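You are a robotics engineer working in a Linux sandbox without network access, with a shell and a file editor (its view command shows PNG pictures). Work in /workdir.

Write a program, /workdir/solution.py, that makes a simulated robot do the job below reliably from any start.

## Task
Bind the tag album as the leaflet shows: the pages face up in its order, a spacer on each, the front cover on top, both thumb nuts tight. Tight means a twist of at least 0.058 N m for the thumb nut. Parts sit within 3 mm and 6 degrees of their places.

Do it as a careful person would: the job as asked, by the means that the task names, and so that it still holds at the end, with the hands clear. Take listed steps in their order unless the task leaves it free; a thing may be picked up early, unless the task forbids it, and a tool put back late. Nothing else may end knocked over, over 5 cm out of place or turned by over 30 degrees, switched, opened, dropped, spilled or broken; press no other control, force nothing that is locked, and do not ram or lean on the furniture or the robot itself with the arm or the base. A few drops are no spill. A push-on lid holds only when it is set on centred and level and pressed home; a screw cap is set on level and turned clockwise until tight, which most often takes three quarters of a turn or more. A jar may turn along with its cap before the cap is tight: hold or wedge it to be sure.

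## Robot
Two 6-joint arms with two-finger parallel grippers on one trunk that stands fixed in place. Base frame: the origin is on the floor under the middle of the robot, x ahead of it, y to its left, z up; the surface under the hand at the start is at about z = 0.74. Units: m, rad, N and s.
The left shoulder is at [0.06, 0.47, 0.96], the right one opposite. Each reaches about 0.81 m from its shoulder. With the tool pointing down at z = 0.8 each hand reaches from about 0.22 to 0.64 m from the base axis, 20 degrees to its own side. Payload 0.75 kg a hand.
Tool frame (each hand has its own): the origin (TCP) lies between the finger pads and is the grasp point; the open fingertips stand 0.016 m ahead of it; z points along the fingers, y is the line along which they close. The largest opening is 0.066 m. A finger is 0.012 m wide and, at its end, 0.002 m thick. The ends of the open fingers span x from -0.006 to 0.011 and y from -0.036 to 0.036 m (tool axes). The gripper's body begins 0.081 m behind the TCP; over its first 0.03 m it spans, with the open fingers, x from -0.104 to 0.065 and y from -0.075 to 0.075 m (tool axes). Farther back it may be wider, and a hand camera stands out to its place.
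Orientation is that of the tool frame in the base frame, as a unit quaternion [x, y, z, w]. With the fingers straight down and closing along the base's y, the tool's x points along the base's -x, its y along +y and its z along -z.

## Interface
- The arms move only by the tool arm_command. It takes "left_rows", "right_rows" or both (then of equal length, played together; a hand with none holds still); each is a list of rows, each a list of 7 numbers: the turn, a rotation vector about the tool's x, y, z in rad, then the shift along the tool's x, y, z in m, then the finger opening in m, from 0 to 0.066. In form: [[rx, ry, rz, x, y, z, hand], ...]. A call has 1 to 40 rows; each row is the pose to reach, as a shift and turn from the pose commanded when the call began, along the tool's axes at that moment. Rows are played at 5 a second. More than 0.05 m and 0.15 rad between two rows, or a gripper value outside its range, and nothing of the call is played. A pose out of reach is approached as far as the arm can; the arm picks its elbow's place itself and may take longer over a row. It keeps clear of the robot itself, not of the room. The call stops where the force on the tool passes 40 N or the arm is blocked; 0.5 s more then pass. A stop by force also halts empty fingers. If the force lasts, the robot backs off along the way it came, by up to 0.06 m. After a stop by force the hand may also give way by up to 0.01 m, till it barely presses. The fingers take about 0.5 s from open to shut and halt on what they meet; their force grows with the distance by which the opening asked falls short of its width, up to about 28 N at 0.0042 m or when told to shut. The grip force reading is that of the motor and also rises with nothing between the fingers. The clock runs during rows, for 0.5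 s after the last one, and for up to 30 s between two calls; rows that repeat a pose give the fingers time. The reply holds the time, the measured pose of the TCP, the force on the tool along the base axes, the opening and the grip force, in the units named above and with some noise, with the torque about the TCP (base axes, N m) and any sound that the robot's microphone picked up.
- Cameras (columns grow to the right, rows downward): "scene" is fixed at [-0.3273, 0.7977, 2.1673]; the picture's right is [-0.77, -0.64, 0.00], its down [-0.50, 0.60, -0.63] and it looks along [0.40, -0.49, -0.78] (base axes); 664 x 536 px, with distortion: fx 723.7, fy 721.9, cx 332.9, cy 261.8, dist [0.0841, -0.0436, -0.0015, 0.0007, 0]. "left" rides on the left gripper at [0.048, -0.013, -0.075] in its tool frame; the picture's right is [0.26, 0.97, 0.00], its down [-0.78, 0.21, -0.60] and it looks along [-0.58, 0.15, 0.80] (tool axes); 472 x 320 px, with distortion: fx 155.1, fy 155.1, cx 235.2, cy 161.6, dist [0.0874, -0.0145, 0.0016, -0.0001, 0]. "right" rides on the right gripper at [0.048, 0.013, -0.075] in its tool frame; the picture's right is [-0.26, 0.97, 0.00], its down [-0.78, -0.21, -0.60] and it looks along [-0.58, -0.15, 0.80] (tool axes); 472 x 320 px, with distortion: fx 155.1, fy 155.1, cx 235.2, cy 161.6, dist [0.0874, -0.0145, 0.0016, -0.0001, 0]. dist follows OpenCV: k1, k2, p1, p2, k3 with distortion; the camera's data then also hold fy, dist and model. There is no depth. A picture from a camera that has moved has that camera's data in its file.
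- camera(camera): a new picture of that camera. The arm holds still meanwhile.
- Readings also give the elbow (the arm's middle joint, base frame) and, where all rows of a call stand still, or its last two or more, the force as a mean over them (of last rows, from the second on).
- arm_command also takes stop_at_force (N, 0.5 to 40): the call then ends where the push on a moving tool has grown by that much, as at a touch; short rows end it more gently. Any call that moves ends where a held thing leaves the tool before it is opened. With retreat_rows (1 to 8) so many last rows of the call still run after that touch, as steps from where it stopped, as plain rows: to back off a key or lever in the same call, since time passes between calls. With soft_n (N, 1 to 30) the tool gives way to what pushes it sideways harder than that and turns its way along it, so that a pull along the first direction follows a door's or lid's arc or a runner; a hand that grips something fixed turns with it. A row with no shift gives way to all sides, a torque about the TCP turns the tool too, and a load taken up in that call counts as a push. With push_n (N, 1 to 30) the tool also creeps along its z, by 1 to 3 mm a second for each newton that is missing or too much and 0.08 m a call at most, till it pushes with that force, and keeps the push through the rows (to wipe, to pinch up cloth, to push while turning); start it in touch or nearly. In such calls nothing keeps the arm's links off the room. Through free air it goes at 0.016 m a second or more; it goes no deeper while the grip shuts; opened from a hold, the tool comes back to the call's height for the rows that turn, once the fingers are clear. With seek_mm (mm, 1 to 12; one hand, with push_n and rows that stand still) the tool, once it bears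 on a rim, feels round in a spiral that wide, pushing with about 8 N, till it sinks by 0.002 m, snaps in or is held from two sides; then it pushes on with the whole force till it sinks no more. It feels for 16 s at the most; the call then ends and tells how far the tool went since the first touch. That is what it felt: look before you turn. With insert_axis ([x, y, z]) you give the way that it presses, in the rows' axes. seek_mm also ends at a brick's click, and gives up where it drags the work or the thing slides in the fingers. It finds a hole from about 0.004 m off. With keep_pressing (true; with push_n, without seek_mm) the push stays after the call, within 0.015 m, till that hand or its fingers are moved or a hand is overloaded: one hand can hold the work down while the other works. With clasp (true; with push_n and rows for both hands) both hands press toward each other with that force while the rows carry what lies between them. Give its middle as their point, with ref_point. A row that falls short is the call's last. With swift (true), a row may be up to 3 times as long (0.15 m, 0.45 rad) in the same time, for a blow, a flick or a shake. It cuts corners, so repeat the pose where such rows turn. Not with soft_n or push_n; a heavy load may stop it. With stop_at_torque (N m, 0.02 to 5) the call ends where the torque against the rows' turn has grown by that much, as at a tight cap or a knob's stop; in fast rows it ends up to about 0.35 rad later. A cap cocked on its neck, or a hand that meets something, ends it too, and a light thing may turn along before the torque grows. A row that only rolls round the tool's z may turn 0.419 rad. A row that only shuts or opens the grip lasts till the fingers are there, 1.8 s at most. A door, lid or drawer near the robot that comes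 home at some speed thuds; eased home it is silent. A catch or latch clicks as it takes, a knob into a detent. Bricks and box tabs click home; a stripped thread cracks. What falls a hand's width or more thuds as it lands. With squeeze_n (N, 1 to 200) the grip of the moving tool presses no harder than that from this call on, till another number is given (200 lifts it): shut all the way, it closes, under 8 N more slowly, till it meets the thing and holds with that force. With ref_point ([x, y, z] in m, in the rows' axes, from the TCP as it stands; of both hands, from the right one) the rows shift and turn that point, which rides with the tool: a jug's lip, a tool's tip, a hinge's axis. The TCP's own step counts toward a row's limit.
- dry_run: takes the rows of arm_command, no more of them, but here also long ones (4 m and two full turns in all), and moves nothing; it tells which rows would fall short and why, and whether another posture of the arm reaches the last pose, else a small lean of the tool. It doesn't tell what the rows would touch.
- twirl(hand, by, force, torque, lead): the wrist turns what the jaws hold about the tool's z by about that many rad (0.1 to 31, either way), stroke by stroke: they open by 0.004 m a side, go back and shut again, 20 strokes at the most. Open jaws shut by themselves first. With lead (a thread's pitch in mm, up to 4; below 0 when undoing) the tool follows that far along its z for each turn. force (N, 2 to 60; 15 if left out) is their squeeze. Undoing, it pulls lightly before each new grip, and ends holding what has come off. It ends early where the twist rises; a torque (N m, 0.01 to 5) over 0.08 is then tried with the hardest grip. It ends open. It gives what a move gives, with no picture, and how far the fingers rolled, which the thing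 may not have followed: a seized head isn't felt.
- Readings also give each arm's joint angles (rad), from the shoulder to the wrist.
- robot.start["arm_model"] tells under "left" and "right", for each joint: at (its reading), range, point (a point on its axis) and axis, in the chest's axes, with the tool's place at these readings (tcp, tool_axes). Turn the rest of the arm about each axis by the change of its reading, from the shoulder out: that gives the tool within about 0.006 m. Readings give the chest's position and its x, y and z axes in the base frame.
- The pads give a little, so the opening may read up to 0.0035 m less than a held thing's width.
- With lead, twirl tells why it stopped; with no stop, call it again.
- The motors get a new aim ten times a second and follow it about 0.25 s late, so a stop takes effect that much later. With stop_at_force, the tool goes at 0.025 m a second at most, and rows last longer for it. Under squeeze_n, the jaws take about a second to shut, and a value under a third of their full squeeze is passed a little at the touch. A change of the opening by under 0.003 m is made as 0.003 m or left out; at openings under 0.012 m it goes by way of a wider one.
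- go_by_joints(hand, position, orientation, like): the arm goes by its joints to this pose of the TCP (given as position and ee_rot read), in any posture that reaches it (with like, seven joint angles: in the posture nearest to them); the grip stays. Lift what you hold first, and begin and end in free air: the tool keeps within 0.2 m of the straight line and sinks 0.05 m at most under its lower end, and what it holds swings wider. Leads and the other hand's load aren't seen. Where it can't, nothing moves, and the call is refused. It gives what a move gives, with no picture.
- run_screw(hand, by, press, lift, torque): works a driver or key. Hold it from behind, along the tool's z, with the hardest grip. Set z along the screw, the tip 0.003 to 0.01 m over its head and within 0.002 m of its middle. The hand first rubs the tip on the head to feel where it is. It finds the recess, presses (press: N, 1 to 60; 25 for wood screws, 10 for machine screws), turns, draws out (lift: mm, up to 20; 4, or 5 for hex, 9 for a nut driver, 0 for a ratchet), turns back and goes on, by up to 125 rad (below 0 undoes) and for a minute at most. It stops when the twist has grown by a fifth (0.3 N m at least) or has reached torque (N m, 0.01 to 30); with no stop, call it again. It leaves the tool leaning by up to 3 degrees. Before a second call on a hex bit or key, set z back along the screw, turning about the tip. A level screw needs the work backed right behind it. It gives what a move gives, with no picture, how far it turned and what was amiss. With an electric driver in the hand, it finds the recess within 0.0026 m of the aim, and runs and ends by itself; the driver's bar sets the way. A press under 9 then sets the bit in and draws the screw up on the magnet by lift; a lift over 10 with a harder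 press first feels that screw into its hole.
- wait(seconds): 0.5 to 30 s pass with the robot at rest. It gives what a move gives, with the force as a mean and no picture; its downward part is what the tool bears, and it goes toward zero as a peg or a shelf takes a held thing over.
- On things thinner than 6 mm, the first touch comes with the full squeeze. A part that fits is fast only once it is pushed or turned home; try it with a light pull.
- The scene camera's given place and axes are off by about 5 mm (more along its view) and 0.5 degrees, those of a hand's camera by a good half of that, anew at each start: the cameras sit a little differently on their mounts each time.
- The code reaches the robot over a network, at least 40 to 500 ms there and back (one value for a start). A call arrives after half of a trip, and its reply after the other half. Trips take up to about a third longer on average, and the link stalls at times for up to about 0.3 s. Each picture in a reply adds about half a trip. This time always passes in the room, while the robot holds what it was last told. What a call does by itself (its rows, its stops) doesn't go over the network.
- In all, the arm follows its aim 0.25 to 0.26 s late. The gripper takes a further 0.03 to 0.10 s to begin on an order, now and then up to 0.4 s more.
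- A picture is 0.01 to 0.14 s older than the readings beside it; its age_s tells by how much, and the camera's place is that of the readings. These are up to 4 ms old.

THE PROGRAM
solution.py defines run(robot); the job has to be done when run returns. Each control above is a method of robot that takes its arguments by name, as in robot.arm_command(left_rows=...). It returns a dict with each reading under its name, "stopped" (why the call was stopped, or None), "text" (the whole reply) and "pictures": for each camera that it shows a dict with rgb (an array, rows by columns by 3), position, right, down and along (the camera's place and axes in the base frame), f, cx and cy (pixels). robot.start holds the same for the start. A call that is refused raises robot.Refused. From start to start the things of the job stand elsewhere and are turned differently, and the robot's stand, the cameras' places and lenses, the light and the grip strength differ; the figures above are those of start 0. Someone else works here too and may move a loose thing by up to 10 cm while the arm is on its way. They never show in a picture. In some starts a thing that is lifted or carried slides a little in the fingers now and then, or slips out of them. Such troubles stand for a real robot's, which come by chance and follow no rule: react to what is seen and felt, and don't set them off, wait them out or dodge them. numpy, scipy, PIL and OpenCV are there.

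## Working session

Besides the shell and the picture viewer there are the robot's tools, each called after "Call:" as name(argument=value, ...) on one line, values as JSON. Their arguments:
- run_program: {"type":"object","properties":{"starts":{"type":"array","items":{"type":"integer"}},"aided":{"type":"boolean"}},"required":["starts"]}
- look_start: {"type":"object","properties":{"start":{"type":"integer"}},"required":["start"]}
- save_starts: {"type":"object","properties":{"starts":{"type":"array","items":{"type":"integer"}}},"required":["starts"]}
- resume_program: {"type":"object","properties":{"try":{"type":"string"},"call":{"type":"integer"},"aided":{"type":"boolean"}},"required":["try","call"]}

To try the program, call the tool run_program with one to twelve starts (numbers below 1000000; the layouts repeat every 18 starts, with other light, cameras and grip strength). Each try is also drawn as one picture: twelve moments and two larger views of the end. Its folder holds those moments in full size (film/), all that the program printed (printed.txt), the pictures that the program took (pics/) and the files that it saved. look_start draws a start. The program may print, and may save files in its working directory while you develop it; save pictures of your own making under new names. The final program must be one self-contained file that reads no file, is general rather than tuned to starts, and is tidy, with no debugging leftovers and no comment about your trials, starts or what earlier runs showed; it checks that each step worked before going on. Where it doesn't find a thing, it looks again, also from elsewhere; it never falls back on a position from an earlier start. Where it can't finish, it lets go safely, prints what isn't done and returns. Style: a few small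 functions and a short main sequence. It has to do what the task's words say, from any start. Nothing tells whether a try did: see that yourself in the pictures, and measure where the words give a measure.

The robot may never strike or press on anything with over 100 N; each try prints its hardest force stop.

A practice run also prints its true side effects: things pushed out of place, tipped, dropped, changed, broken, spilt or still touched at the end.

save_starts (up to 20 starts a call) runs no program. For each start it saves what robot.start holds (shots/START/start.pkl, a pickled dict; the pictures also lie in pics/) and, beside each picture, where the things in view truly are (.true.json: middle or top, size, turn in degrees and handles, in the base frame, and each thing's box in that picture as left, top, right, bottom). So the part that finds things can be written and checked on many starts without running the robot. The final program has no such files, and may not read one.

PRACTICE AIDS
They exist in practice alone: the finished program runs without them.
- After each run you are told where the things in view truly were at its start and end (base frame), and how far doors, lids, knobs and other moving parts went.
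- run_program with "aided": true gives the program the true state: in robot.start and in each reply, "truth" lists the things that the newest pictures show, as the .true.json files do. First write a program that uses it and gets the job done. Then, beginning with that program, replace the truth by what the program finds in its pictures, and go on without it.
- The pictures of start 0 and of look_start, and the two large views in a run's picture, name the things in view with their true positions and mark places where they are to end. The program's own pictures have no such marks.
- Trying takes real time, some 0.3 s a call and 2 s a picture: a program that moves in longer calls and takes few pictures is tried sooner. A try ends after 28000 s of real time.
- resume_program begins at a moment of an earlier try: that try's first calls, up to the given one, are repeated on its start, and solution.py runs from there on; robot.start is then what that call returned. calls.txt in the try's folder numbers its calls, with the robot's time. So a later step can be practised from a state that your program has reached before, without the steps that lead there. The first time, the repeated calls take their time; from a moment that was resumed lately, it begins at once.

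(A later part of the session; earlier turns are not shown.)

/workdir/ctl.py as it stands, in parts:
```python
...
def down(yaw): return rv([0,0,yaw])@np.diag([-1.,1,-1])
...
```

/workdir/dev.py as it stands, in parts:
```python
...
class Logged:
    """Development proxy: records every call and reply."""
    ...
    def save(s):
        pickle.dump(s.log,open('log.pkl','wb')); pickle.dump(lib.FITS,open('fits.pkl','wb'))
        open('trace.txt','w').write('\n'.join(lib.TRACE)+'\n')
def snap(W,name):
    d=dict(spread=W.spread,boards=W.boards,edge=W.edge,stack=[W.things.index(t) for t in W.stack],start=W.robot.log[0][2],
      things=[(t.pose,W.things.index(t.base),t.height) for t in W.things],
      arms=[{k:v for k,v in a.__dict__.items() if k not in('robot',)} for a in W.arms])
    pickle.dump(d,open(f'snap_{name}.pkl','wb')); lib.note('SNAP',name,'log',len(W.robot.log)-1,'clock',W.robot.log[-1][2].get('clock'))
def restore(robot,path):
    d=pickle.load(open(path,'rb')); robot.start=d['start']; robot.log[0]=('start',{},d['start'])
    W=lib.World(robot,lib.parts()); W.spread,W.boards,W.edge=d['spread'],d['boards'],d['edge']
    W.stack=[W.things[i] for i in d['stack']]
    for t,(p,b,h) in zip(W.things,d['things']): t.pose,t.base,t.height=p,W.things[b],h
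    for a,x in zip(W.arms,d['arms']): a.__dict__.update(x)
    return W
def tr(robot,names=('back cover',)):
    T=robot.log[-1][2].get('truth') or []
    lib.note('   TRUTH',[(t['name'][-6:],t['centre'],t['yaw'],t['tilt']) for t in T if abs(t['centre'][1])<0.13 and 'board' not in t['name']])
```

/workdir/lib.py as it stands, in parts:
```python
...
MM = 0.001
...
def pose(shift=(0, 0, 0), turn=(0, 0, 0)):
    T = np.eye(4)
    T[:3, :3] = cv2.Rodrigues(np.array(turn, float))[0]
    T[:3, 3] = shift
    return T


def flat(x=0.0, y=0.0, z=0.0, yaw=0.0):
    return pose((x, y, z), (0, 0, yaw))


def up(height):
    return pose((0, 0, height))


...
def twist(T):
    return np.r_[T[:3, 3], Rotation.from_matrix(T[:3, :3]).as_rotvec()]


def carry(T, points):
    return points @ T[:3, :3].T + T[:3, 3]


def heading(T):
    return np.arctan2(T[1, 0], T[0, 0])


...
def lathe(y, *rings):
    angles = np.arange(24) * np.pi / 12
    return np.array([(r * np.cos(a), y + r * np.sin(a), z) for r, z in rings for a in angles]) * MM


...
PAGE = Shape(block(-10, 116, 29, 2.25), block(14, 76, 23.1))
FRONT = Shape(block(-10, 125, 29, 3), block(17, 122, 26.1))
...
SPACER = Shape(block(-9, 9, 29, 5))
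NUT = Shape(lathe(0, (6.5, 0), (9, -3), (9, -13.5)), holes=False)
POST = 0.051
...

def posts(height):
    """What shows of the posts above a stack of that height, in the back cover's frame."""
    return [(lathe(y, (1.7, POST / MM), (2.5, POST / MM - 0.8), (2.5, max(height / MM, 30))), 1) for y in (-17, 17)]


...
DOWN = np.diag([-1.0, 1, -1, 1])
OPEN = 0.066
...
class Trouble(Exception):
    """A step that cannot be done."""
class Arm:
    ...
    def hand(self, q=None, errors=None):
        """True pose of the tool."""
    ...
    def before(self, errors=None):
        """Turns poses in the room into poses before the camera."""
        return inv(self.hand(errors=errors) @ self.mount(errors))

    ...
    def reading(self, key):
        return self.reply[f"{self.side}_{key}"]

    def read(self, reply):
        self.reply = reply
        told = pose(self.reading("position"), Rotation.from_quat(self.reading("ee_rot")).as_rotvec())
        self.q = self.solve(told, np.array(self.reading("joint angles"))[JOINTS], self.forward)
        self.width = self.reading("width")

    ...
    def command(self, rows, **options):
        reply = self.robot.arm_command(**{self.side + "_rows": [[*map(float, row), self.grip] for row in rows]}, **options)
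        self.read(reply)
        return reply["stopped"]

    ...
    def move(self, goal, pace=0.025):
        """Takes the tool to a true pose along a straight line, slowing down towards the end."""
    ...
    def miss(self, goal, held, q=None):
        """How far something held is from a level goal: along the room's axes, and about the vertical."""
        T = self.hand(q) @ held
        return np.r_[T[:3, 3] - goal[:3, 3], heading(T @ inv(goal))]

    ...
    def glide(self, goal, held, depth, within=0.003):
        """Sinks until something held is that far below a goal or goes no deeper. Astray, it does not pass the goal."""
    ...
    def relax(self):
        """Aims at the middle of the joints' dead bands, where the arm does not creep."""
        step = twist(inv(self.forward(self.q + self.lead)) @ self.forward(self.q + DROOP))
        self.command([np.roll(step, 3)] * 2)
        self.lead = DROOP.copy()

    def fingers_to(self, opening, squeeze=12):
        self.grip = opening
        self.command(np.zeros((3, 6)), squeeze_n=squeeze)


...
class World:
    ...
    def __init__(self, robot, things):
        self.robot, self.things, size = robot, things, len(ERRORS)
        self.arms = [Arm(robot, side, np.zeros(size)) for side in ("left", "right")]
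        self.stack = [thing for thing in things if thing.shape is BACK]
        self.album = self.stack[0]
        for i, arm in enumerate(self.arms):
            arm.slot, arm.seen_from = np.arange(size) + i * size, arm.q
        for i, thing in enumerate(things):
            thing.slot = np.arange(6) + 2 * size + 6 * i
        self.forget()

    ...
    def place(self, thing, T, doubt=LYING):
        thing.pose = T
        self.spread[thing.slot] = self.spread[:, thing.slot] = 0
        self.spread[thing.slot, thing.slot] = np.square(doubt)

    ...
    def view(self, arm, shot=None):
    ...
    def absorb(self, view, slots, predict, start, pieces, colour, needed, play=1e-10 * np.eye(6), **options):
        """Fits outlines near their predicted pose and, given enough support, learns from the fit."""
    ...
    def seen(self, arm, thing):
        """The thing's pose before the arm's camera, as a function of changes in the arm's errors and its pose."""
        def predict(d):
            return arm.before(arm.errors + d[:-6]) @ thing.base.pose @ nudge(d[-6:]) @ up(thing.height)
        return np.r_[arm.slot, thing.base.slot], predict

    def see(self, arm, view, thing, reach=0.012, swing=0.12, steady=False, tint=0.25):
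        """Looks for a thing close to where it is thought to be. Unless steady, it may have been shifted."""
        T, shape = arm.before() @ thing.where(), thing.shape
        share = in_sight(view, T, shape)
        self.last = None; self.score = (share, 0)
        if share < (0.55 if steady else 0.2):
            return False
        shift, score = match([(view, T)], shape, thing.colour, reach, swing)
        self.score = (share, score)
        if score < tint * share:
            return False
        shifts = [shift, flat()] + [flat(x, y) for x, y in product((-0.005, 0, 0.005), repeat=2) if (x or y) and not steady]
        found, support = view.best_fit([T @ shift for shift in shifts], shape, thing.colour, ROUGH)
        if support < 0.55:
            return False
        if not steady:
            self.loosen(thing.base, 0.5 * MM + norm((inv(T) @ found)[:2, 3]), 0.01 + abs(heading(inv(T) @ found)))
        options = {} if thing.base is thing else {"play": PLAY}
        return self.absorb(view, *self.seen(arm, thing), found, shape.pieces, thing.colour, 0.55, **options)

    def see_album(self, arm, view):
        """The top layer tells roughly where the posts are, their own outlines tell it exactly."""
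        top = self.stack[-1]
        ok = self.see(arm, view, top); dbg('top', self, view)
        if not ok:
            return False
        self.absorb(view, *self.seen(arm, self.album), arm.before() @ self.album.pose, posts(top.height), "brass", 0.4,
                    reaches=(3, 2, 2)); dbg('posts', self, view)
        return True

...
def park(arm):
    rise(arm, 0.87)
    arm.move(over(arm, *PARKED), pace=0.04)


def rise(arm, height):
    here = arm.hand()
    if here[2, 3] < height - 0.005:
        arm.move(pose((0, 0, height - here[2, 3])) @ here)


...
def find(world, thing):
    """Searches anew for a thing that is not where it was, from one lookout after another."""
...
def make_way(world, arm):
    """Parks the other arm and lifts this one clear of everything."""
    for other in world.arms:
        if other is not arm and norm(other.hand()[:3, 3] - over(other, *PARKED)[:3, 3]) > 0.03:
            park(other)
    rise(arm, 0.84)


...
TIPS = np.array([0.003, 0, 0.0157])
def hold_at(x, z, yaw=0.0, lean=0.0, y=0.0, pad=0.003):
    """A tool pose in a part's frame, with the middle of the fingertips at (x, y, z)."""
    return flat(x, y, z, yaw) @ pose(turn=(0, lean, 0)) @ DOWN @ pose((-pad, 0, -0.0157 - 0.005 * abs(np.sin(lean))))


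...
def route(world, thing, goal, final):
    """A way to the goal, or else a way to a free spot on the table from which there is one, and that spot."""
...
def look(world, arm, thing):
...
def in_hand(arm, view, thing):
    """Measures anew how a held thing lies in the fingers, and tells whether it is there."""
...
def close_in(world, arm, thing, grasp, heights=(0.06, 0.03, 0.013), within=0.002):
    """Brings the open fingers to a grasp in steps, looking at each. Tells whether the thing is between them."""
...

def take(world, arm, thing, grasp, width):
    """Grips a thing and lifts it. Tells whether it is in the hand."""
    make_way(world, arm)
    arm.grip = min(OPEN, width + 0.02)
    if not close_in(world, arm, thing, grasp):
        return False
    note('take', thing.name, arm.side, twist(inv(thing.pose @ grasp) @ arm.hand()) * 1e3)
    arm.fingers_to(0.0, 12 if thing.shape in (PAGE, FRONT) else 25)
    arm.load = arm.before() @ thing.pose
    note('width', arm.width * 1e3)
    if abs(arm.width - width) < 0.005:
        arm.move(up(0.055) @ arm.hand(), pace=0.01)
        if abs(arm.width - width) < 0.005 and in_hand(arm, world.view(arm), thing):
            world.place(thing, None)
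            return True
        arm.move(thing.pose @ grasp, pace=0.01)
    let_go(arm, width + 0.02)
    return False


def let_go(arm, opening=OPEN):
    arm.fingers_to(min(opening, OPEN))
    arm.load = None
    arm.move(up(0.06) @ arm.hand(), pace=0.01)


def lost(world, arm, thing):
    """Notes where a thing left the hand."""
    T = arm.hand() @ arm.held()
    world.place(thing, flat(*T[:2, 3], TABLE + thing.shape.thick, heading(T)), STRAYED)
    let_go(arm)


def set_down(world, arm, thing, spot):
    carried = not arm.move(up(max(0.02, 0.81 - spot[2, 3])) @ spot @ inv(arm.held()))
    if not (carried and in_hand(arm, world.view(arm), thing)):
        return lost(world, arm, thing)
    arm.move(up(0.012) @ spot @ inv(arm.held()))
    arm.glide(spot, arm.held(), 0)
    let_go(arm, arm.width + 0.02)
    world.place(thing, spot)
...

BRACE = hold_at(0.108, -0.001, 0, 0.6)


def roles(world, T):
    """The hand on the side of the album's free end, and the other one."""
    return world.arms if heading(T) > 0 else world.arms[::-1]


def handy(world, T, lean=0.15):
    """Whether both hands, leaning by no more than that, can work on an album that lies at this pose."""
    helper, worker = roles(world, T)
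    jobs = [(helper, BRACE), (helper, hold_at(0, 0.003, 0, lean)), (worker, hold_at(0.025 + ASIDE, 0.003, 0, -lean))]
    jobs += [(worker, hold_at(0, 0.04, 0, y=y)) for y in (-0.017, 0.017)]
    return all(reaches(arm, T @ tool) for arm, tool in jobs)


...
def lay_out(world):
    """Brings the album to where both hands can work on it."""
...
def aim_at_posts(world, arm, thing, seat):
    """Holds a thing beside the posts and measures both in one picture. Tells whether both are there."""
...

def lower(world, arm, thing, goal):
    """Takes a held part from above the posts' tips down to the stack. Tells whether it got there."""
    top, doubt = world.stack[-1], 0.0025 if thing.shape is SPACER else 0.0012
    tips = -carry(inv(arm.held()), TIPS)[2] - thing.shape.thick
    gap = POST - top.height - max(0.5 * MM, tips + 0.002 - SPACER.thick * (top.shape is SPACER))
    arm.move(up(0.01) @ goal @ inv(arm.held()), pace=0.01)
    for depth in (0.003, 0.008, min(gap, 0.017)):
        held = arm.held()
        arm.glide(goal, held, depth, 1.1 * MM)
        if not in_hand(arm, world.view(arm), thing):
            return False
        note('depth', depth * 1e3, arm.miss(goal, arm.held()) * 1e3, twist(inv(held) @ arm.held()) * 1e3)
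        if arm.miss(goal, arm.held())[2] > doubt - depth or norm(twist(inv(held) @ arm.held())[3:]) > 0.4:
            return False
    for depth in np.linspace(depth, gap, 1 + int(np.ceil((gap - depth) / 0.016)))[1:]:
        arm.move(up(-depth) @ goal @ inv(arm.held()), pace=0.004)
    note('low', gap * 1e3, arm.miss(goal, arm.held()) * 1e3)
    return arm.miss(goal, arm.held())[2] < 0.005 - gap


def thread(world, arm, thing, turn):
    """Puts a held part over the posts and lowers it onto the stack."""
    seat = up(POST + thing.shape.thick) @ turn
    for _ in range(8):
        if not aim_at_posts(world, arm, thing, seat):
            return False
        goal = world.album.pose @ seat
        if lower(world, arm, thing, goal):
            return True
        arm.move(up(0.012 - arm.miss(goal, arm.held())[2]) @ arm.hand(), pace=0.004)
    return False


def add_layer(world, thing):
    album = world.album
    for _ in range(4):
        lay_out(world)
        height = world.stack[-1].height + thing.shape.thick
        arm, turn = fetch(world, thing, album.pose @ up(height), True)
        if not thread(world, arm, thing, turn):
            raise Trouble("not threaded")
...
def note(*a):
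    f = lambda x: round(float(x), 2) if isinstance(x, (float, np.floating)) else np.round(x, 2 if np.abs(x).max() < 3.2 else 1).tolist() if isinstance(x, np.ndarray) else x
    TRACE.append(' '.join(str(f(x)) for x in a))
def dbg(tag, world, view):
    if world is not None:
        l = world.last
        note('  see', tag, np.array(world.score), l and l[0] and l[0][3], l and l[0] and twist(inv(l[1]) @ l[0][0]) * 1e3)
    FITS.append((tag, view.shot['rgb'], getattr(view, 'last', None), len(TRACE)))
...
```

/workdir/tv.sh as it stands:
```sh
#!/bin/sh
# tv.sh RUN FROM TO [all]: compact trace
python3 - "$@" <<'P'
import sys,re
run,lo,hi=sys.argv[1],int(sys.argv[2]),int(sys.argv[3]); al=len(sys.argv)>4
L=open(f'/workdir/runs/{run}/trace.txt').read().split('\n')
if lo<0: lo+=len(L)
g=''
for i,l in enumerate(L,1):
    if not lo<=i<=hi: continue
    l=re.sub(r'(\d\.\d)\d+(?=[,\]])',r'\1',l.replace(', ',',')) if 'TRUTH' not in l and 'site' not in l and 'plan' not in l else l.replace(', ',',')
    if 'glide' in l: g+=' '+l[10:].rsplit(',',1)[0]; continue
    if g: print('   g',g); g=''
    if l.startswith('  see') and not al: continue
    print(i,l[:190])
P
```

View /workdir/v/a.png

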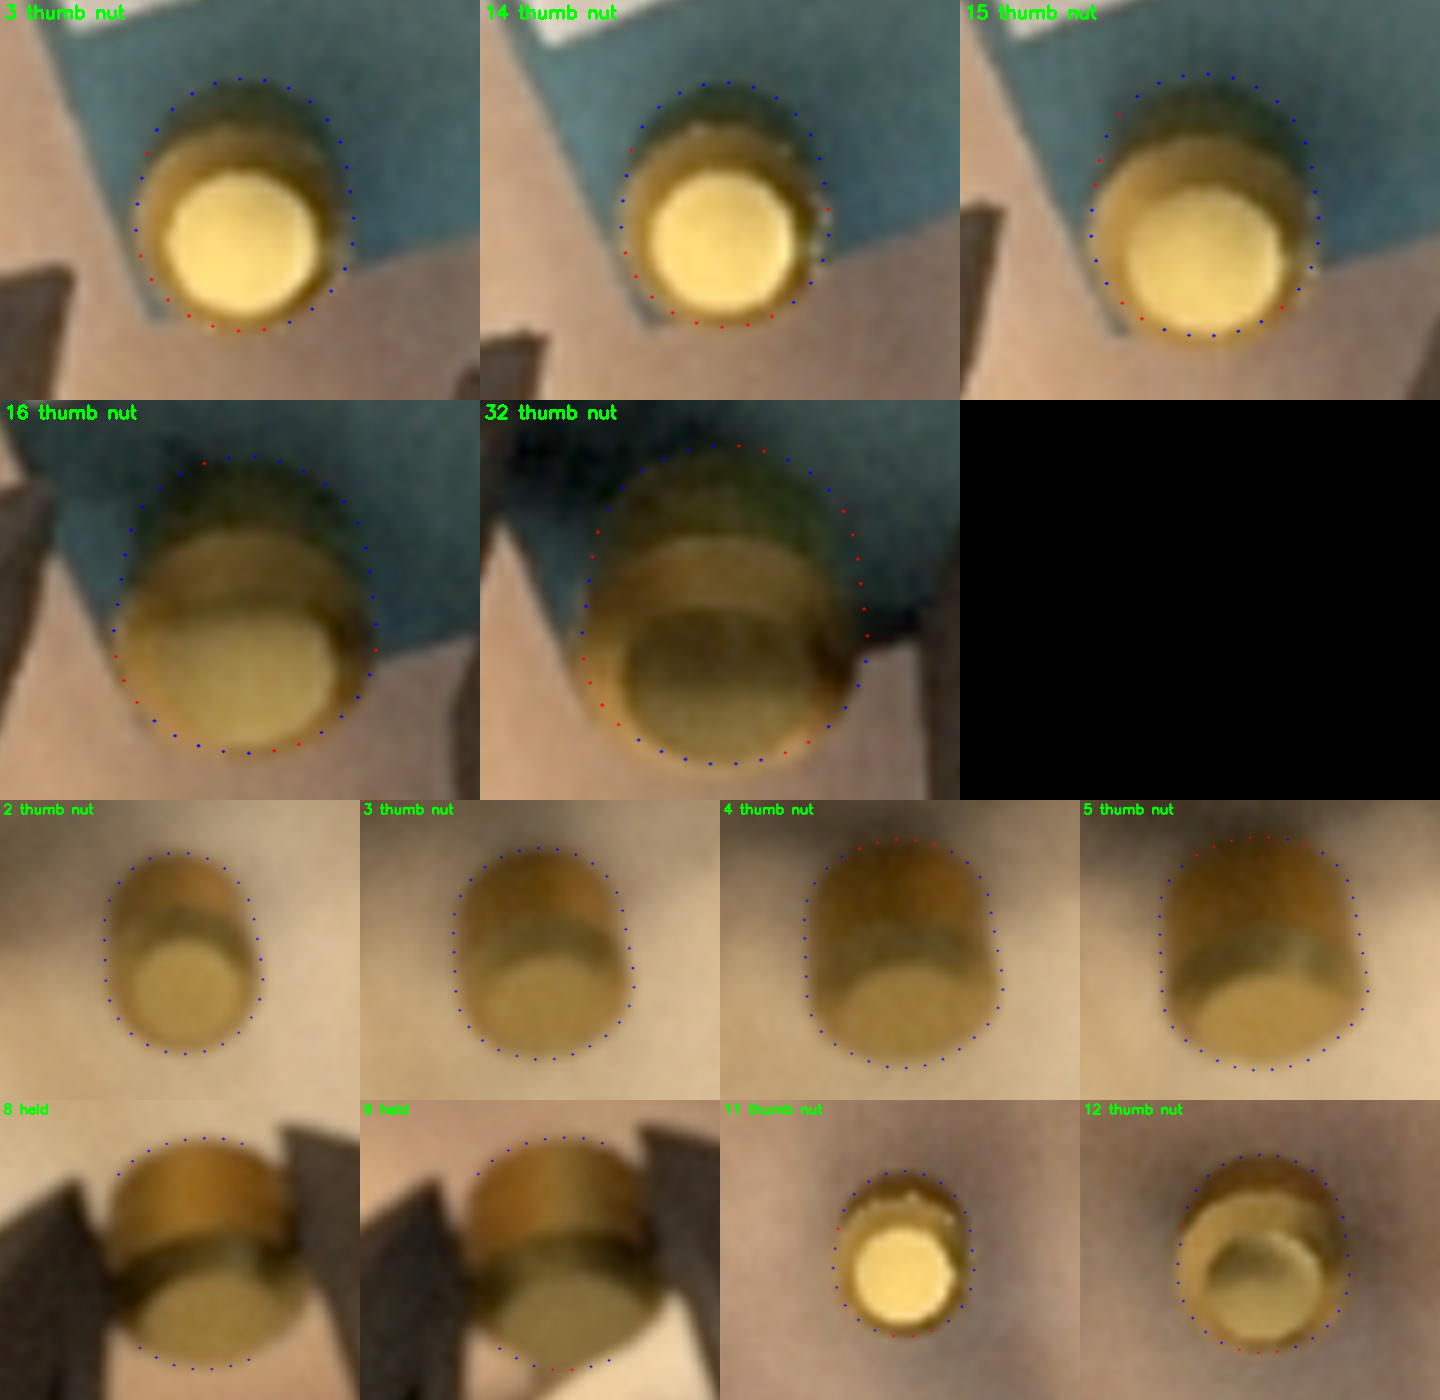

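```bash
cd /workdir; python3 - <<'P'
def sub(path,a,b):
    s=open(path).read(); assert s.count(a)==1,(path,a,s.count(a)); open(path,'w').write(s.replace(a,b))
sub('src/e_world.py',', steady=False, tint=0.25):',', steady=False):')
sub('src/e_world.py','score < tint * share','score < 0.25 * share')
sub('src/e_world.py','''        self.album = self.stack[0]
''','''        self.album, self.bare = self.stack[0], [0.017, -0.017]
''')
sub('src/e_world.py','''        self.absorb(view, *self.seen(arm, self.album), arm.before() @ self.album.pose, posts(top.height), "brass", 0.4,
                    reaches=(3, 2, 2)); dbg('posts', self, view)
''','''        if self.bare:
            self.absorb(view, *self.seen(arm, self.album), arm.before() @ self.album.pose,
                        [post(y, top.height) for y in self.bare], "brass", 0.4, reaches=(3, 2, 2)); dbg('posts', self, view)
''')
sub('src/b_parts.py','''def posts(height):
    """What shows of the posts above a stack of that height, in the back cover's frame."""
    return [(lathe(y, (1.7, POST / MM), (2.5, POST / MM - 0.8), (2.5, max(height / MM, 30))), 1) for y in (-17, 17)]''',
'''def post(y, height):
    """What shows of a post above a stack of that height, in the back cover's frame."""
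    return lathe(y / MM, (1.7, POST / MM), (2.5, POST / MM - 0.8), (2.5, max(height / MM, 30))), 1''')
sub('src/d_arm.py','''    def fingers_to(self''','''    def holding(self):
        return self.load is not None and self.width > MM

    def fingers_to(self''')
s=open('src/g_grasp.py').read()
i=s.index('def take(')
s=s[:i]+'''def take(world, arm, thing, grasp, width):
    """Grips a thing and lifts it. Tells whether it is in the hand."""
    make_way(world, arm)
    arm.grip = min(OPEN, width + 0.02)
    if not close_in(world, arm, thing, grasp):
        return False
    note('take', thing.name, arm.side, twist(inv(thing.pose @ grasp) @ arm.hand()) * 1e3)
    arm.fingers_to(0.0, 12 if thing.shape in (PAGE, FRONT) else 25)
    arm.load, arm.taken = arm.before() @ thing.pose, (thing, thing.pose)
    note('width', arm.width * 1e3)
    if abs(arm.width - width) < 0.005:
        arm.move(up(0.055) @ arm.hand(), pace=0.01)
        if arm.holding() and in_hand(arm, world.view(arm), thing):
            world.place(thing, None)
            return True
        if arm.holding():
            arm.move(thing.pose @ grasp, pace=0.01)
    let_go(arm, width + 0.02)
    return False


def let_go(arm, opening=OPEN):
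    arm.fingers_to(min(opening, OPEN))
    arm.load = None
    arm.move(up(0.06) @ arm.hand(), pace=0.01)


def set_down(world, arm, thing, spot):
    """Sets a held thing down. If it has left the hand on the way, it is to be sought anew."""
    rise(arm, 0.815)
    if arm.holding():
        arm.move(up(max(0.02, 0.81 - spot[2, 3])) @ spot @ inv(arm.held()))
    if arm.holding():
        in_hand(arm, world.view(arm), thing)
        arm.move(up(0.012) @ spot @ inv(arm.held()))
        arm.glide(spot, arm.held(), 0)
    note('set down', thing.name, arm.holding())
    world.place(thing, spot if arm.holding() else None)
    let_go(arm, arm.width + 0.02)


def fetch(world, thing, goal, final):
    """Gets a thing into a hand that reaches the goal with it, if need be by way of a free spot on the table."""
    for _ in range(8):
        if thing.pose is None:
            find(world, thing)
        arm, grasp, width, turn, spot = route(world, thing, goal, final)
        note('plan', thing.name, arm.side, width, twist(grasp @ DOWN)[3:], spot is not None and twist(spot))
        if not take(world, arm, thing, grasp, width):
            find(world, thing)
        elif spot is None:
            return arm, turn
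        else:
            set_down(world, arm, thing, spot @ turn)
    raise Trouble(f"the {thing.name} cannot be picked up")
'''
open('src/g_grasp.py','w').write(s)
sub('src/h_bind.py','''BRACE = hold_at(0.108, -0.001, 0, 0.6)
''','''FENCE = hold_at(0.125, -0.003, -0.5, 0.5, -0.009)
STROKE = np.pi / 2
''')
sub('src/h_bind.py','''def handy(world''','''def on_nut(T, y, turn):
    """Tool pose round a nut, turned from the middle of a stroke, where the fingers stand clear of the other post."""
    return hold_at(0, 0.041, turn - np.sign(heading(T)) * np.pi / 2, y=y, pad=MM)


def handy(world''')
sub('src/h_bind.py','''(helper, BRACE)''','''(helper, FENCE)''')
sub('src/h_bind.py','''    jobs += [(worker, hold_at(0, 0.04, 0, y=y)) for y in (-0.017, 0.017)]''','''    jobs += [(worker, tool) for y in (-0.02, 0.02) for tool in (hold_at(0, 0.04, 0, y=y), on_nut(T, y, 0))]''')
s=open('src/h_bind.py').read()
i=s.index('def lower(')
s=s[:i]+'''def lower(world, arm, thing, goal):
    """Takes a held part from above the posts' tips down to its rest. Tells whether it got there."""
    top, doubt = world.stack[-1], 0.0025 if thing.shape in (SPACER, NUT) else 0.0012
    tips = -carry(inv(arm.held()), TIPS)[2] - thing.shape.thick
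    gap = POST - top.height - max(0.5 * MM, tips + 0.002 - SPACER.thick * (top.shape is SPACER))
    gap = 0.0065 if thing.shape is NUT else gap
    arm.move(up(0.01) @ goal @ inv(arm.held()), pace=0.01)
    for depth in np.unique(np.minimum(gap, (0.003, 0.008, 0.017))):
        held = arm.held()
        arm.glide(goal, held, depth, 1.1 * MM)
        if not in_hand(arm, world.view(arm), thing):
            return False
        note('depth', depth * 1e3, arm.miss(goal, arm.held()) * 1e3, twist(inv(held) @ arm.held()) * 1e3)
        if arm.miss(goal, arm.held())[2] > doubt - depth or norm(twist(inv(held) @ arm.held())[3:]) > 0.4:
            return False
    for depth in np.linspace(depth, gap, 1 + int(np.ceil((gap - depth) / 0.016)))[1:]:
        arm.move(up(-depth) @ goal @ inv(arm.held()), pace=0.004)
    note('low', gap * 1e3, arm.miss(goal, arm.held()) * 1e3)
    return arm.miss(goal, arm.held())[2] < 0.005 - gap


def thread(world, arm, thing, seat):
    """Puts a held part over the posts and lowers it. Tells whether it is on them."""
    for _ in range(6):
        if not aim_at_posts(world, arm, thing, seat):
            return False
        goal = world.album.pose @ seat
        if lower(world, arm, thing, goal):
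            return True
        arm.move(up(0.012 - arm.miss(goal, arm.held())[2]) @ arm.hand(), pace=0.004)
    return False


def put_on(world, thing, y, height):
    """Fetches a part and leaves it on the posts. If that fails, it goes back and the album is sought anew."""
    for _ in range(5):
        arm, turn = fetch(world, thing, world.album.pose @ pose((0, y, height)), True)
        if thread(world, arm, thing, pose((0, y, POST + thing.shape.thick)) @ turn):
            let_go(arm, 0.027 if thing.shape is NUT else OPEN)
            return arm
        note('NOT THREADED', thing.name)
        set_down(world, arm, *arm.taken)
        find(world, world.album)
        lay_out(world)
    raise Trouble(f"the {thing.name} does not go on")


def add_layer(world, thing):
    lay_out(world)
    height = world.stack[-1].height + thing.shape.thick
    arm = put_on(world, thing, 0, height)
    thing.base, thing.height = world.album, height
    world.stack.append(thing)
    if not look(world, arm, world.album):
        raise Trouble("not seated")


# ---------------------------------------------------------------- the nuts

TIGHT = 0.13  # as read: the twist asked for, the wrist's own friction and a margin


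def fence(world, arm):
    """Stands a finger on the table beside the album's free end, so that the album cannot turn along with a nut."""
    album = world.album
    make_way(world, arm)
    arm.grip = OPEN
    arm.move(album.pose @ pose((-0.05, 0, 0.08)) @ FENCE)
    if not look(world, arm, album):
        return False
    for height in (0.06, 0.014):
        arm.move(up(height) @ album.pose @ FENCE)
    arm.glide(album.pose, inv(FENCE), MM)
    arm.relax()
    note('fence', arm.miss(album.pose, inv(FENCE)) * 1e3)
    return arm.miss(album.pose, inv(FENCE))[2] < 0.004


def roll(arm, angle, step, shift=(0, 0, 0), **options):
    return arm.command([(0, 0, a, *shift) for a in np.linspace(0, angle, 2 + int(abs(angle) / step))], **options)


def screw_down(arm, start):
    """Turns the nut between the fingers stroke by stroke. Gives the twist that it has taken, or None if it is not there."""
    for k in range(45):
        back = twist(inv(arm.hand()) @ start)
        roll(arm, back[5], 0.4, 0.4 * back[:3])
        arm.fingers_to(0.0, 20)
        width, felt = arm.width, 0
        gripped = 0.0145 < arm.width < 0.02
        if gripped and roll(arm, STROKE, 0.14, stop_at_torque=0.07):
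            note('stop', arm.reading('ft_torque'), arm.q[5])
            roll(arm, 0.1, 0.03)
            felt = np.mean([arm.robot.wait(seconds=0.5)[arm.side + "_ft_torque"][2] for _ in range(4)])
        note('stroke', k, back[:3] * 1e3, width * 1e3, arm.width * 1e3, arm.reading('ft_torque')[2], felt)
        arm.fingers_to(0.027)
        if felt > TIGHT or not gripped:
            return felt if width > 0.008 else None
    return 0


def fasten(world, nut):
    """Sets a nut on a bare post and screws it tight while the other hand keeps the album from turning."""
    album, y = world.album, world.bare[0]
    put_on(world, nut, y, POST + 0.007)
    world.bare.remove(y)
    for _ in range(4):
        helper, worker = roles(world, album.pose)
        worker.grip = 0.027
        facing = on_nut(album.pose, y, -np.sign(heading(album.pose)) * STROKE / 2)
        if fence(world, helper) and close_in(world, worker, album, facing, (0.06, 0.022)):
            worker.relax()
            felt = screw_down(worker, album.pose @ on_nut(album.pose, y, STROKE / 2))
        else:
            felt = 0
        rise(worker, 0.86)
        helper.move(pose(carry(flat(yaw=heading(album.pose)), np.array([0.02, -0.008, 0.02]))) @ helper.hand())
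        park(helper)
        if not look(world, worker, album):
            find(world, album)
        if felt and felt > TIGHT:
            return
    raise Trouble("a thumb nut is not tight")
'''
open('src/h_bind.py','w').write(s)
sub('dev.py','boards=W.boards,','boards=W.boards,bare=W.bare,')
sub('dev.py',"    W.stack=[","    W.bare=d.get('bare',W.bare)\n    W.stack=[")
sub('dev.py',"if k not in('robot',)}","if k not in('robot','taken')}")
P
sh mk.sh
cat > solution.py <<'E'
import sys
sys.path.insert(0,'/workdir')
from dev import *
from lib import *
def run(robot):
    robot=Logged(robot)
    try:
        W=restore(robot,'/workdir/runs/021_start6/snap_10.pkl')
        for i in (12,13):
            fasten(W,W.things[i]); snap(W,i); tr(robot)
    except Exception: print(traceback.format_exc()[-600:])
    finally: robot.save()
E
python3 - <<'P'
import numpy as np
from lib import *
for h in (-1.5,1.5):
    T=flat(yaw=h); f=on_nut(T,0,-np.sign(h)*STROKE/2); print(h,'camera direction in album frame',np.degrees(np.arctan2(f[1,0],f[0,0])))
P
```

```text
-1.5 camera direction in album frame -45.00000000000001
1.5 camera direction in album frame 45.00000000000001
```

Call:
resume_program(try="021_start6", call=500, aided=true)

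```text
start 6: the program ran to its end; ended at 1728 s after 404 calls; force stops 0; side effects: none; picture: runs/031_start6/film.png
truly, at the start (base frame, m): back cover middle [0.512, -0.055, 0.767], turned -58.0 degrees; album page middle [0.6, 0.259, 0.76], turned -86.0 degrees; spine spacer middle [0.409, 0.116, 0.758], turned -86.0 degrees; album page middle [0.375, -0.377, 0.76], turned -89.0 degrees; spine spacer middle [0.509, 0.123, 0.758], turned -86.0 degrees; album page middle [0.4, 0.245, 0.76], turned -86.0 degrees; spine spacer middle [0.608, 0.129, 0.758], turned -86.0 degrees; album page middle [0.475, -0.376, 0.76], turned -89.0 degrees; spine spacer middle [0.373, -0.247, 0.758], turned -89.0 degrees; album page middle [0.5, 0.252, 0.76], turned -86.0 degrees; spine spacer middle [0.473, -0.246, 0.758], turned -89.0 degrees; front cover middle [0.575, -0.375, 0.757], turned -89.0 degrees; thumb nut middle [0.548, -0.251, 0.755], turned 91.0 degrees; thumb nut middle [0.607, -0.27, 0.755], turned -147.0 degrees; cover board middle [0.474, -0.341, 0.748], turned -89.0 degrees; page board middle [0.502, 0.217, 0.748], turned -86.0 degrees
truly, at the end (base frame, m): back cover middle [0.401, -0.035, 0.767], turned -102.0 degrees; album page middle [0.402, -0.036, 0.746], turned -101.0 degrees; spine spacer middle [0.413, 0.02, 0.748], turned -101.0 degrees; album page middle [0.402, -0.036, 0.754], turned -101.0 degrees; spine spacer middle [0.413, 0.02, 0.77], turned -102.0 degrees; album page middle [0.403, -0.036, 0.761], turned -101.0 degrees; spine spacer middle [0.413, 0.021, 0.778], turned 78.0 degrees; album page middle [0.401, -0.035, 0.769], turned -102.0 degrees; spine spacer middle [0.413, 0.021, 0.763], turned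 78.0 degrees; album page middle [0.401, -0.035, 0.776], turned -102.0 degrees; spine spacer middle [0.413, 0.02, 0.755], turned 79.0 degrees; front cover middle [0.4, -0.035, 0.782], turned -104.0 degrees; thumb nut middle [0.429, 0.017, 0.79], turned -59.0 degrees; thumb nut middle [0.607, -0.27, 0.755], turned -147.0 degrees; cover board middle [0.474, -0.341, 0.748], turned -89.0 degrees; page board middle [0.502, 0.217, 0.748], turned -86.0 degrees
ine 10, in run
    fasten(W,W.things[i]); snap(W,i); tr(robot)
    ~~~~~~^^^^^^^^^^^^^^^
  File "/workdir/lib.py", line 1084, in fasten
    if fence(world, helper) and close_in(world, worker, album, facing, (0.06, 0.022)):
       ~~~~~^^^^^^^^^^^^^^^
  File "/workdir/lib.py", line 1041, in fence
    arm.move(album.pose @ pose((-0.05, 0, 0.08)) @ FENCE)
    ~~~~~~~~^^^^^^^^^^^^^^^^^^^^^^^^^^^^^^^^^^^^^^^^^^^^^
  File "/workdir/lib.py", line 386, in move
    raise Trouble(f"the {self.side} hand cannot reach {goal[:3, 3].round(3)}")
lib.Trouble: the right hand cannot reach [ 0.385 -0.053  0.834]
```

```bash
cd /workdir; ./tv.sh 031_start6 1 400 | cut -c1-330
```

```text
1 plan thumb nut right 0.02 [0.0,-0.3,0.0] [0.45,0.04,0.75,0.0,0.0,0.0]
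   g  0.2,-0.1,13.4 0.1,-0.7,10.6 -1.2,-0.7,6.7 -1.9,-0.9,2.5 0.3,-0.0,2.8 1.2,0.6,2.0 0.4,-0.2,-1.4
13 take thumb nut right [0.1,0.0,0.9,4.5,-2.9,27.9]
14 width 17.1
15 in hand thumb nut 1.0 [0.4,-0.6,-0.8,-2.5,14.3,-1.2]
16 in hand thumb nut 0.88 [-0.1,0.2,-0.0,0.4,-24.4,0.2]
   g  1.1,-1.5,10.9 -0.3,-0.2,8.6 -0.7,-0.5,6.4 1.1,1.8,4.6 -0.0,-0.7,0.9 -0.5,0.1,0.1 0.9,1.1,-0.9
24 set down thumb nut True
25 plan thumb nut left 0.02 [0.0,0.0,0.0] False
   g  0.7,0.1,13.2 -0.1,0.3,11.2 -0.2,0.2,7.8 -1.8,1.4,2.6 -1.0,0.5,1.6 -0.5,-0.0,-1.5
36 take thumb nut left [0.4,0.2,1.4,1.2,4.5,3.2]
37 width 16.5
38 in hand thumb nut 1.0 [1.6,0.1,-3.9,0.7,-15.3,0.0]
39 in hand thumb nut 1.0 [0.6,0.2,2.2,0.8,-15.9,0.2]
42 album moved [1.5,1.1,0.0,-0.1,0.2,6.6]
   g  0.4,-2.1,13.4 -1.4,1.6,9.0 0.1,-0.5,7.4 0.3,-0.6,6.1 0.1,-0.3,2.7 0.3,0.7,0.5 0.6,0.3,-1.1 1.2,-0.8,-2.2 0.9,-0.7,-2.5 -1.0,1.2,-6.7
53 in hand thumb nut 1.0 [-0.2,-0.3,0.9,-1.8,-4.7,-0.3]
54 depth 3.0 [-1.3,1.3,-5.6,-0.1] [-0.2,-0.3,0.9,-1.8,-4.7,-0.3]
   g  -1.3,1.3,-5.6 -1.5,1.2,-6.7
57 in hand thumb nut 0.93 [-0.2,-0.2,0.5,-1.4,-2.8,-0.2]
58 depth 6.5 [-1.7,1.4,-6.2,-0.3] [-0.2,-0.2,0.5,-1.4,-2.8,-0.2]
59 low 6.5 [-1.7,1.4,-6.2,-0.3]
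   g  1.3,-0.1,15.5 1.3,0.6,13.2 0.6,0.0,10.9 -0.2,0.5,8.1 1.2,0.1,5.5 -0.1,0.5,3.8 -1.2,0.2,1.2 1.9,0.6,-0.5 0.9,0.7,-0.4 0.0,1.2,-0.3 2.1,0.4,-0.5
73 fence [3.0,0.1,-0.9,-16.7]
   g  1.8,-2.4,23.6 -1.3,1.4,18.3 -0.9,-0.0,15.7 -0.2,-0.2,13.4 0.7,-1.1,12.2 -0.2,-0.4,9.2 -0.2,0.9,5.7 -0.4,0.3,3.9 -0.5,-0.1,1.2 -0.3,-0.4,-0.8
90 stroke 0 [-0.5,1.4,-1.1] 15.7 15.7 0.03 0
91 stroke 1 [1.2,0.4,-1.5] 15.7 15.7 0.05 0
92 stroke 2 [0.8,0.4,-1.4] 15.9 15.9 0.03 0
93 stroke 3 [0.6,0.5,-1.3] 15.7 15.7 0.05 0
94 stroke 4 [0.4,-0.0,-1.4] 15.7 15.7 0.01 0
95 stroke 5 [-0.2,-0.1,-0.7] 15.7 15.7 0.02 0
96 stroke 6 [-0.1,-0.3,0.0] 15.7 15.7 0.02 0
97 stroke 7 [0.0,-0.2,1.0] 15.7 15.7 0.05 0
98 stroke 8 [0.3,-0.1,1.5] 15.7 15.7 0.0 0
99 stroke 9 [0.0,0.5,1.6] 15.9 15.7 0.05 0
100 stroke 10 [0.6,0.3,1.4] 15.9 15.9 -0.01 0
101 stroke 11 [0.4,-0.0,1.2] 15.9 15.9 0.01 0
102 stroke 12 [-1.0,0.0,1.0] 15.9 15.9 0.06 0
103 stroke 13 [0.4,0.7,2.3] 15.9 15.9 0.03 0
104 stroke 14 [0.6,0.5,1.5] 15.9 15.9 0.03 0
105 stroke 15 [0.3,0.4,0.6] 15.9 15.9 0.07 0
106 stroke 16 [-0.0,-0.2,-0.2] 15.9 15.9 0.05 0
107 stroke 17 [-0.2,-0.7,-0.1] 15.9 15.9 0.05 0
108 stroke 18 [0.6,-0.2,-0.3] 15.9 15.9 0.07 0
109 stroke 19 [0.2,-0.0,1.0] 15.9 15.9 0.05 0
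110 stroke 20 [-0.0,0.5,-0.4] 15.9 15.9 0.05 0
111 stroke 21 [-0.4,0.2,-0.5] 15.9 15.9 -0.01 0
112 stroke 22 [-0.6,-0.5,0.0] 16.5 16.5 0.0 0
113 stroke 23 [0.9,-0.2,1.1] 16.5 16.5 0.01 0
114 STOPPED 193 stopped in row 6 (left hand): the torque grew by the amount asked; the commanded pose is now the measured one
115 stop [-0.0,0.0,-0.0] 1.28
116 stroke 24 [0.7,-0.1,0.7] 15.9 15.9 0.15 0.05
117 STOPPED 202 stopped in row 3 (left hand): the torque grew by the amount asked; the commanded pose is now the measured one
118 stop [-0.1,0.0,-0.0] 1.83
119 stroke 25 [0.1,0.2,0.0] 16.5 16.5 0.07 0.04
120 STOPPED 211 stopped in row 4 (left hand): the torque grew by the amount asked; the commanded pose is now the measured one
121 stop [-0.0,0.0,0.0] 1.8
122 stroke 26 [0.2,0.1,-0.1] 15.9 15.9 0.06 0.05
123 STOPPED 220 stopped in row 4 (left hand): the torque grew by the amount asked; the commanded pose is now the measured one
124 stop [-0.0,-0.0,-0.0] 1.73
125 stroke 27 [0.6,0.1,-0.3] 16.2 15.9 0.05 0.07
126 STOPPED 229 stopped in row 5 (left hand): the torque grew by the amount asked; the commanded pose is now the measured one
127 stop [-0.0,-0.0,-0.0] 1.69
128 stroke 28 [0.6,0.1,-0.2] 16.5 15.9 0.21 0.09
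129 STOPPED 238 stopped in row 4 (left hand): the torque grew by the amount asked; the commanded pose is now the measured one
130 stop [-0.0,0.0,-0.0] 1.67
131 stroke 29 [1.0,0.0,-0.3] 16.5 15.9 0.18 0.11
132 STOPPED 247 stopped in row 4 (left hand): the torque grew by the amount asked; the commanded pose is now the measured one
133 stop [0.0,-0.0,-0.0] 1.62
134 stroke 30 [1.1,0.1,-0.7] 15.9 15.9 0.2 0.1
135 STOPPED 256 stopped in row 5 (left hand): the torque grew by the amount asked; the commanded pose is now the measured one
136 stop [-0.0,-0.0,-0.0] 1.59
137 stroke 31 [1.3,-0.3,-0.5] 16.5 15.9 0.17 0.1
138 STOPPED 265 stopped in row 11 (left hand): the held thing left the tool; the commanded pose is now the measured one
139 stop [0.0,0.0,0.0] 0.6
140 stroke 32 [0.6,-0.4,-0.7] 16.8 0.0 0.03 0.02
141 stroke 33 [0.0,0.0,0.7] 3.2 3.2 -0.02 0
143 find front cover True 0.53
   g  1.9,2.6,15.9 0.5,0.8,14.0 0.8,0.2,11.7 2.1,-0.1,10.3 1.0,0.3,8.3 0.7,-0.4,4.5 -1.6,-0.5,1.0 1.0,0.2,-0.2 1.1,0.5,-0.7 2.1,-0.0,-0.9 1.2,0.5,-0.6 1.0,0.7,-1.1
158 fence [2.1,0.3,-1.4,-8.2]
   g  2.3,-1.8,25.3 -0.7,0.3,20.3 -1.4,0.1,17.4 0.3,-2.0,13.9 -1.2,0.8,13.2 -1.6,1.7,8.3 -0.7,0.5,5.9 1.5,-1.5,5.7 1.2,-1.0,4.7 -0.9,2.4,-0.4
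175 STOPPED 316 stopped in row 5 (left hand): the torque grew by the amount asked; the commanded pose is now the measured one
176 stop [-0.1,-0.0,-0.0] 1.21
177 stroke 0 [1.0,-0.5,-1.2] 16.2 15.9 -0.01 0.01
178 STOPPED 325 stopped in row 4 (left hand): the torque grew by the amount asked; the commanded pose is now the measured one
179 stop [-0.1,-0.1,-0.0] 1.56
180 stroke 1 [0.7,-2.1,0.1] 17.1 17.1 0.05 0.06
181 STOPPED 334 stopped in row 4 (left hand): the torque grew by the amount asked; the commanded pose is now the measured one
182 stop [-0.1,-0.1,-0.0] 1.54
183 stroke 2 [0.9,-1.3,0.9] 17.1 17.1 0.05 0.02
184 STOPPED 343 stopped in row 4 (left hand): the torque grew by the amount asked; the commanded pose is now the measured one
185 stop [-0.1,-0.1,-0.0] 1.5
186 stroke 3 [1.2,-0.3,3.1] 17.1 17.1 0.09 0.04
187 STOPPED 352 stopped in row 4 (left hand): the torque grew by the amount asked; the commanded pose is now the measured one
188 stop [-0.1,-0.1,-0.0] 1.53
189 stroke 4 [1.6,-0.7,3.1] 17.1 17.1 0.07 0.07
190 STOPPED 361 stopped in row 4 (left hand): the torque grew by the amount asked; the commanded pose is now the measured one
191 stop [-0.0,-0.1,-0.0] 1.53
192 stroke 5 [1.8,-0.2,4.0] 17.1 17.1 0.07 0.03
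193 STOPPED 370 stopped in row 4 (left hand): the torque grew by the amount asked; the commanded pose is now the measured one
194 stop [-0.1,-0.1,-0.1] 1.56
195 stroke 6 [1.8,0.3,4.5] 17.1 17.1 0.05 0.01
196 STOPPED 379 stopped in row 4 (left hand): the torque grew by the amount asked; the commanded pose is now the measured one
197 stop [-0.1,-0.0,-0.0] 1.49
198 stroke 7 [1.9,0.3,4.0] 17.1 16.5 -0.02 -0.01
199 STOPPED 388 stopped in row 5 (left hand): the held thing left the tool; the commanded pose is now the measured one
200 stop [0.0,-0.0,-0.0] 1.11
201 stroke 8 [1.3,2.2,8.0] 15.7 0.0 0.03 0.02
202 stroke 9 [0.1,-0.8,-0.8] 0.0 0.0 -0.02 0
205 
```

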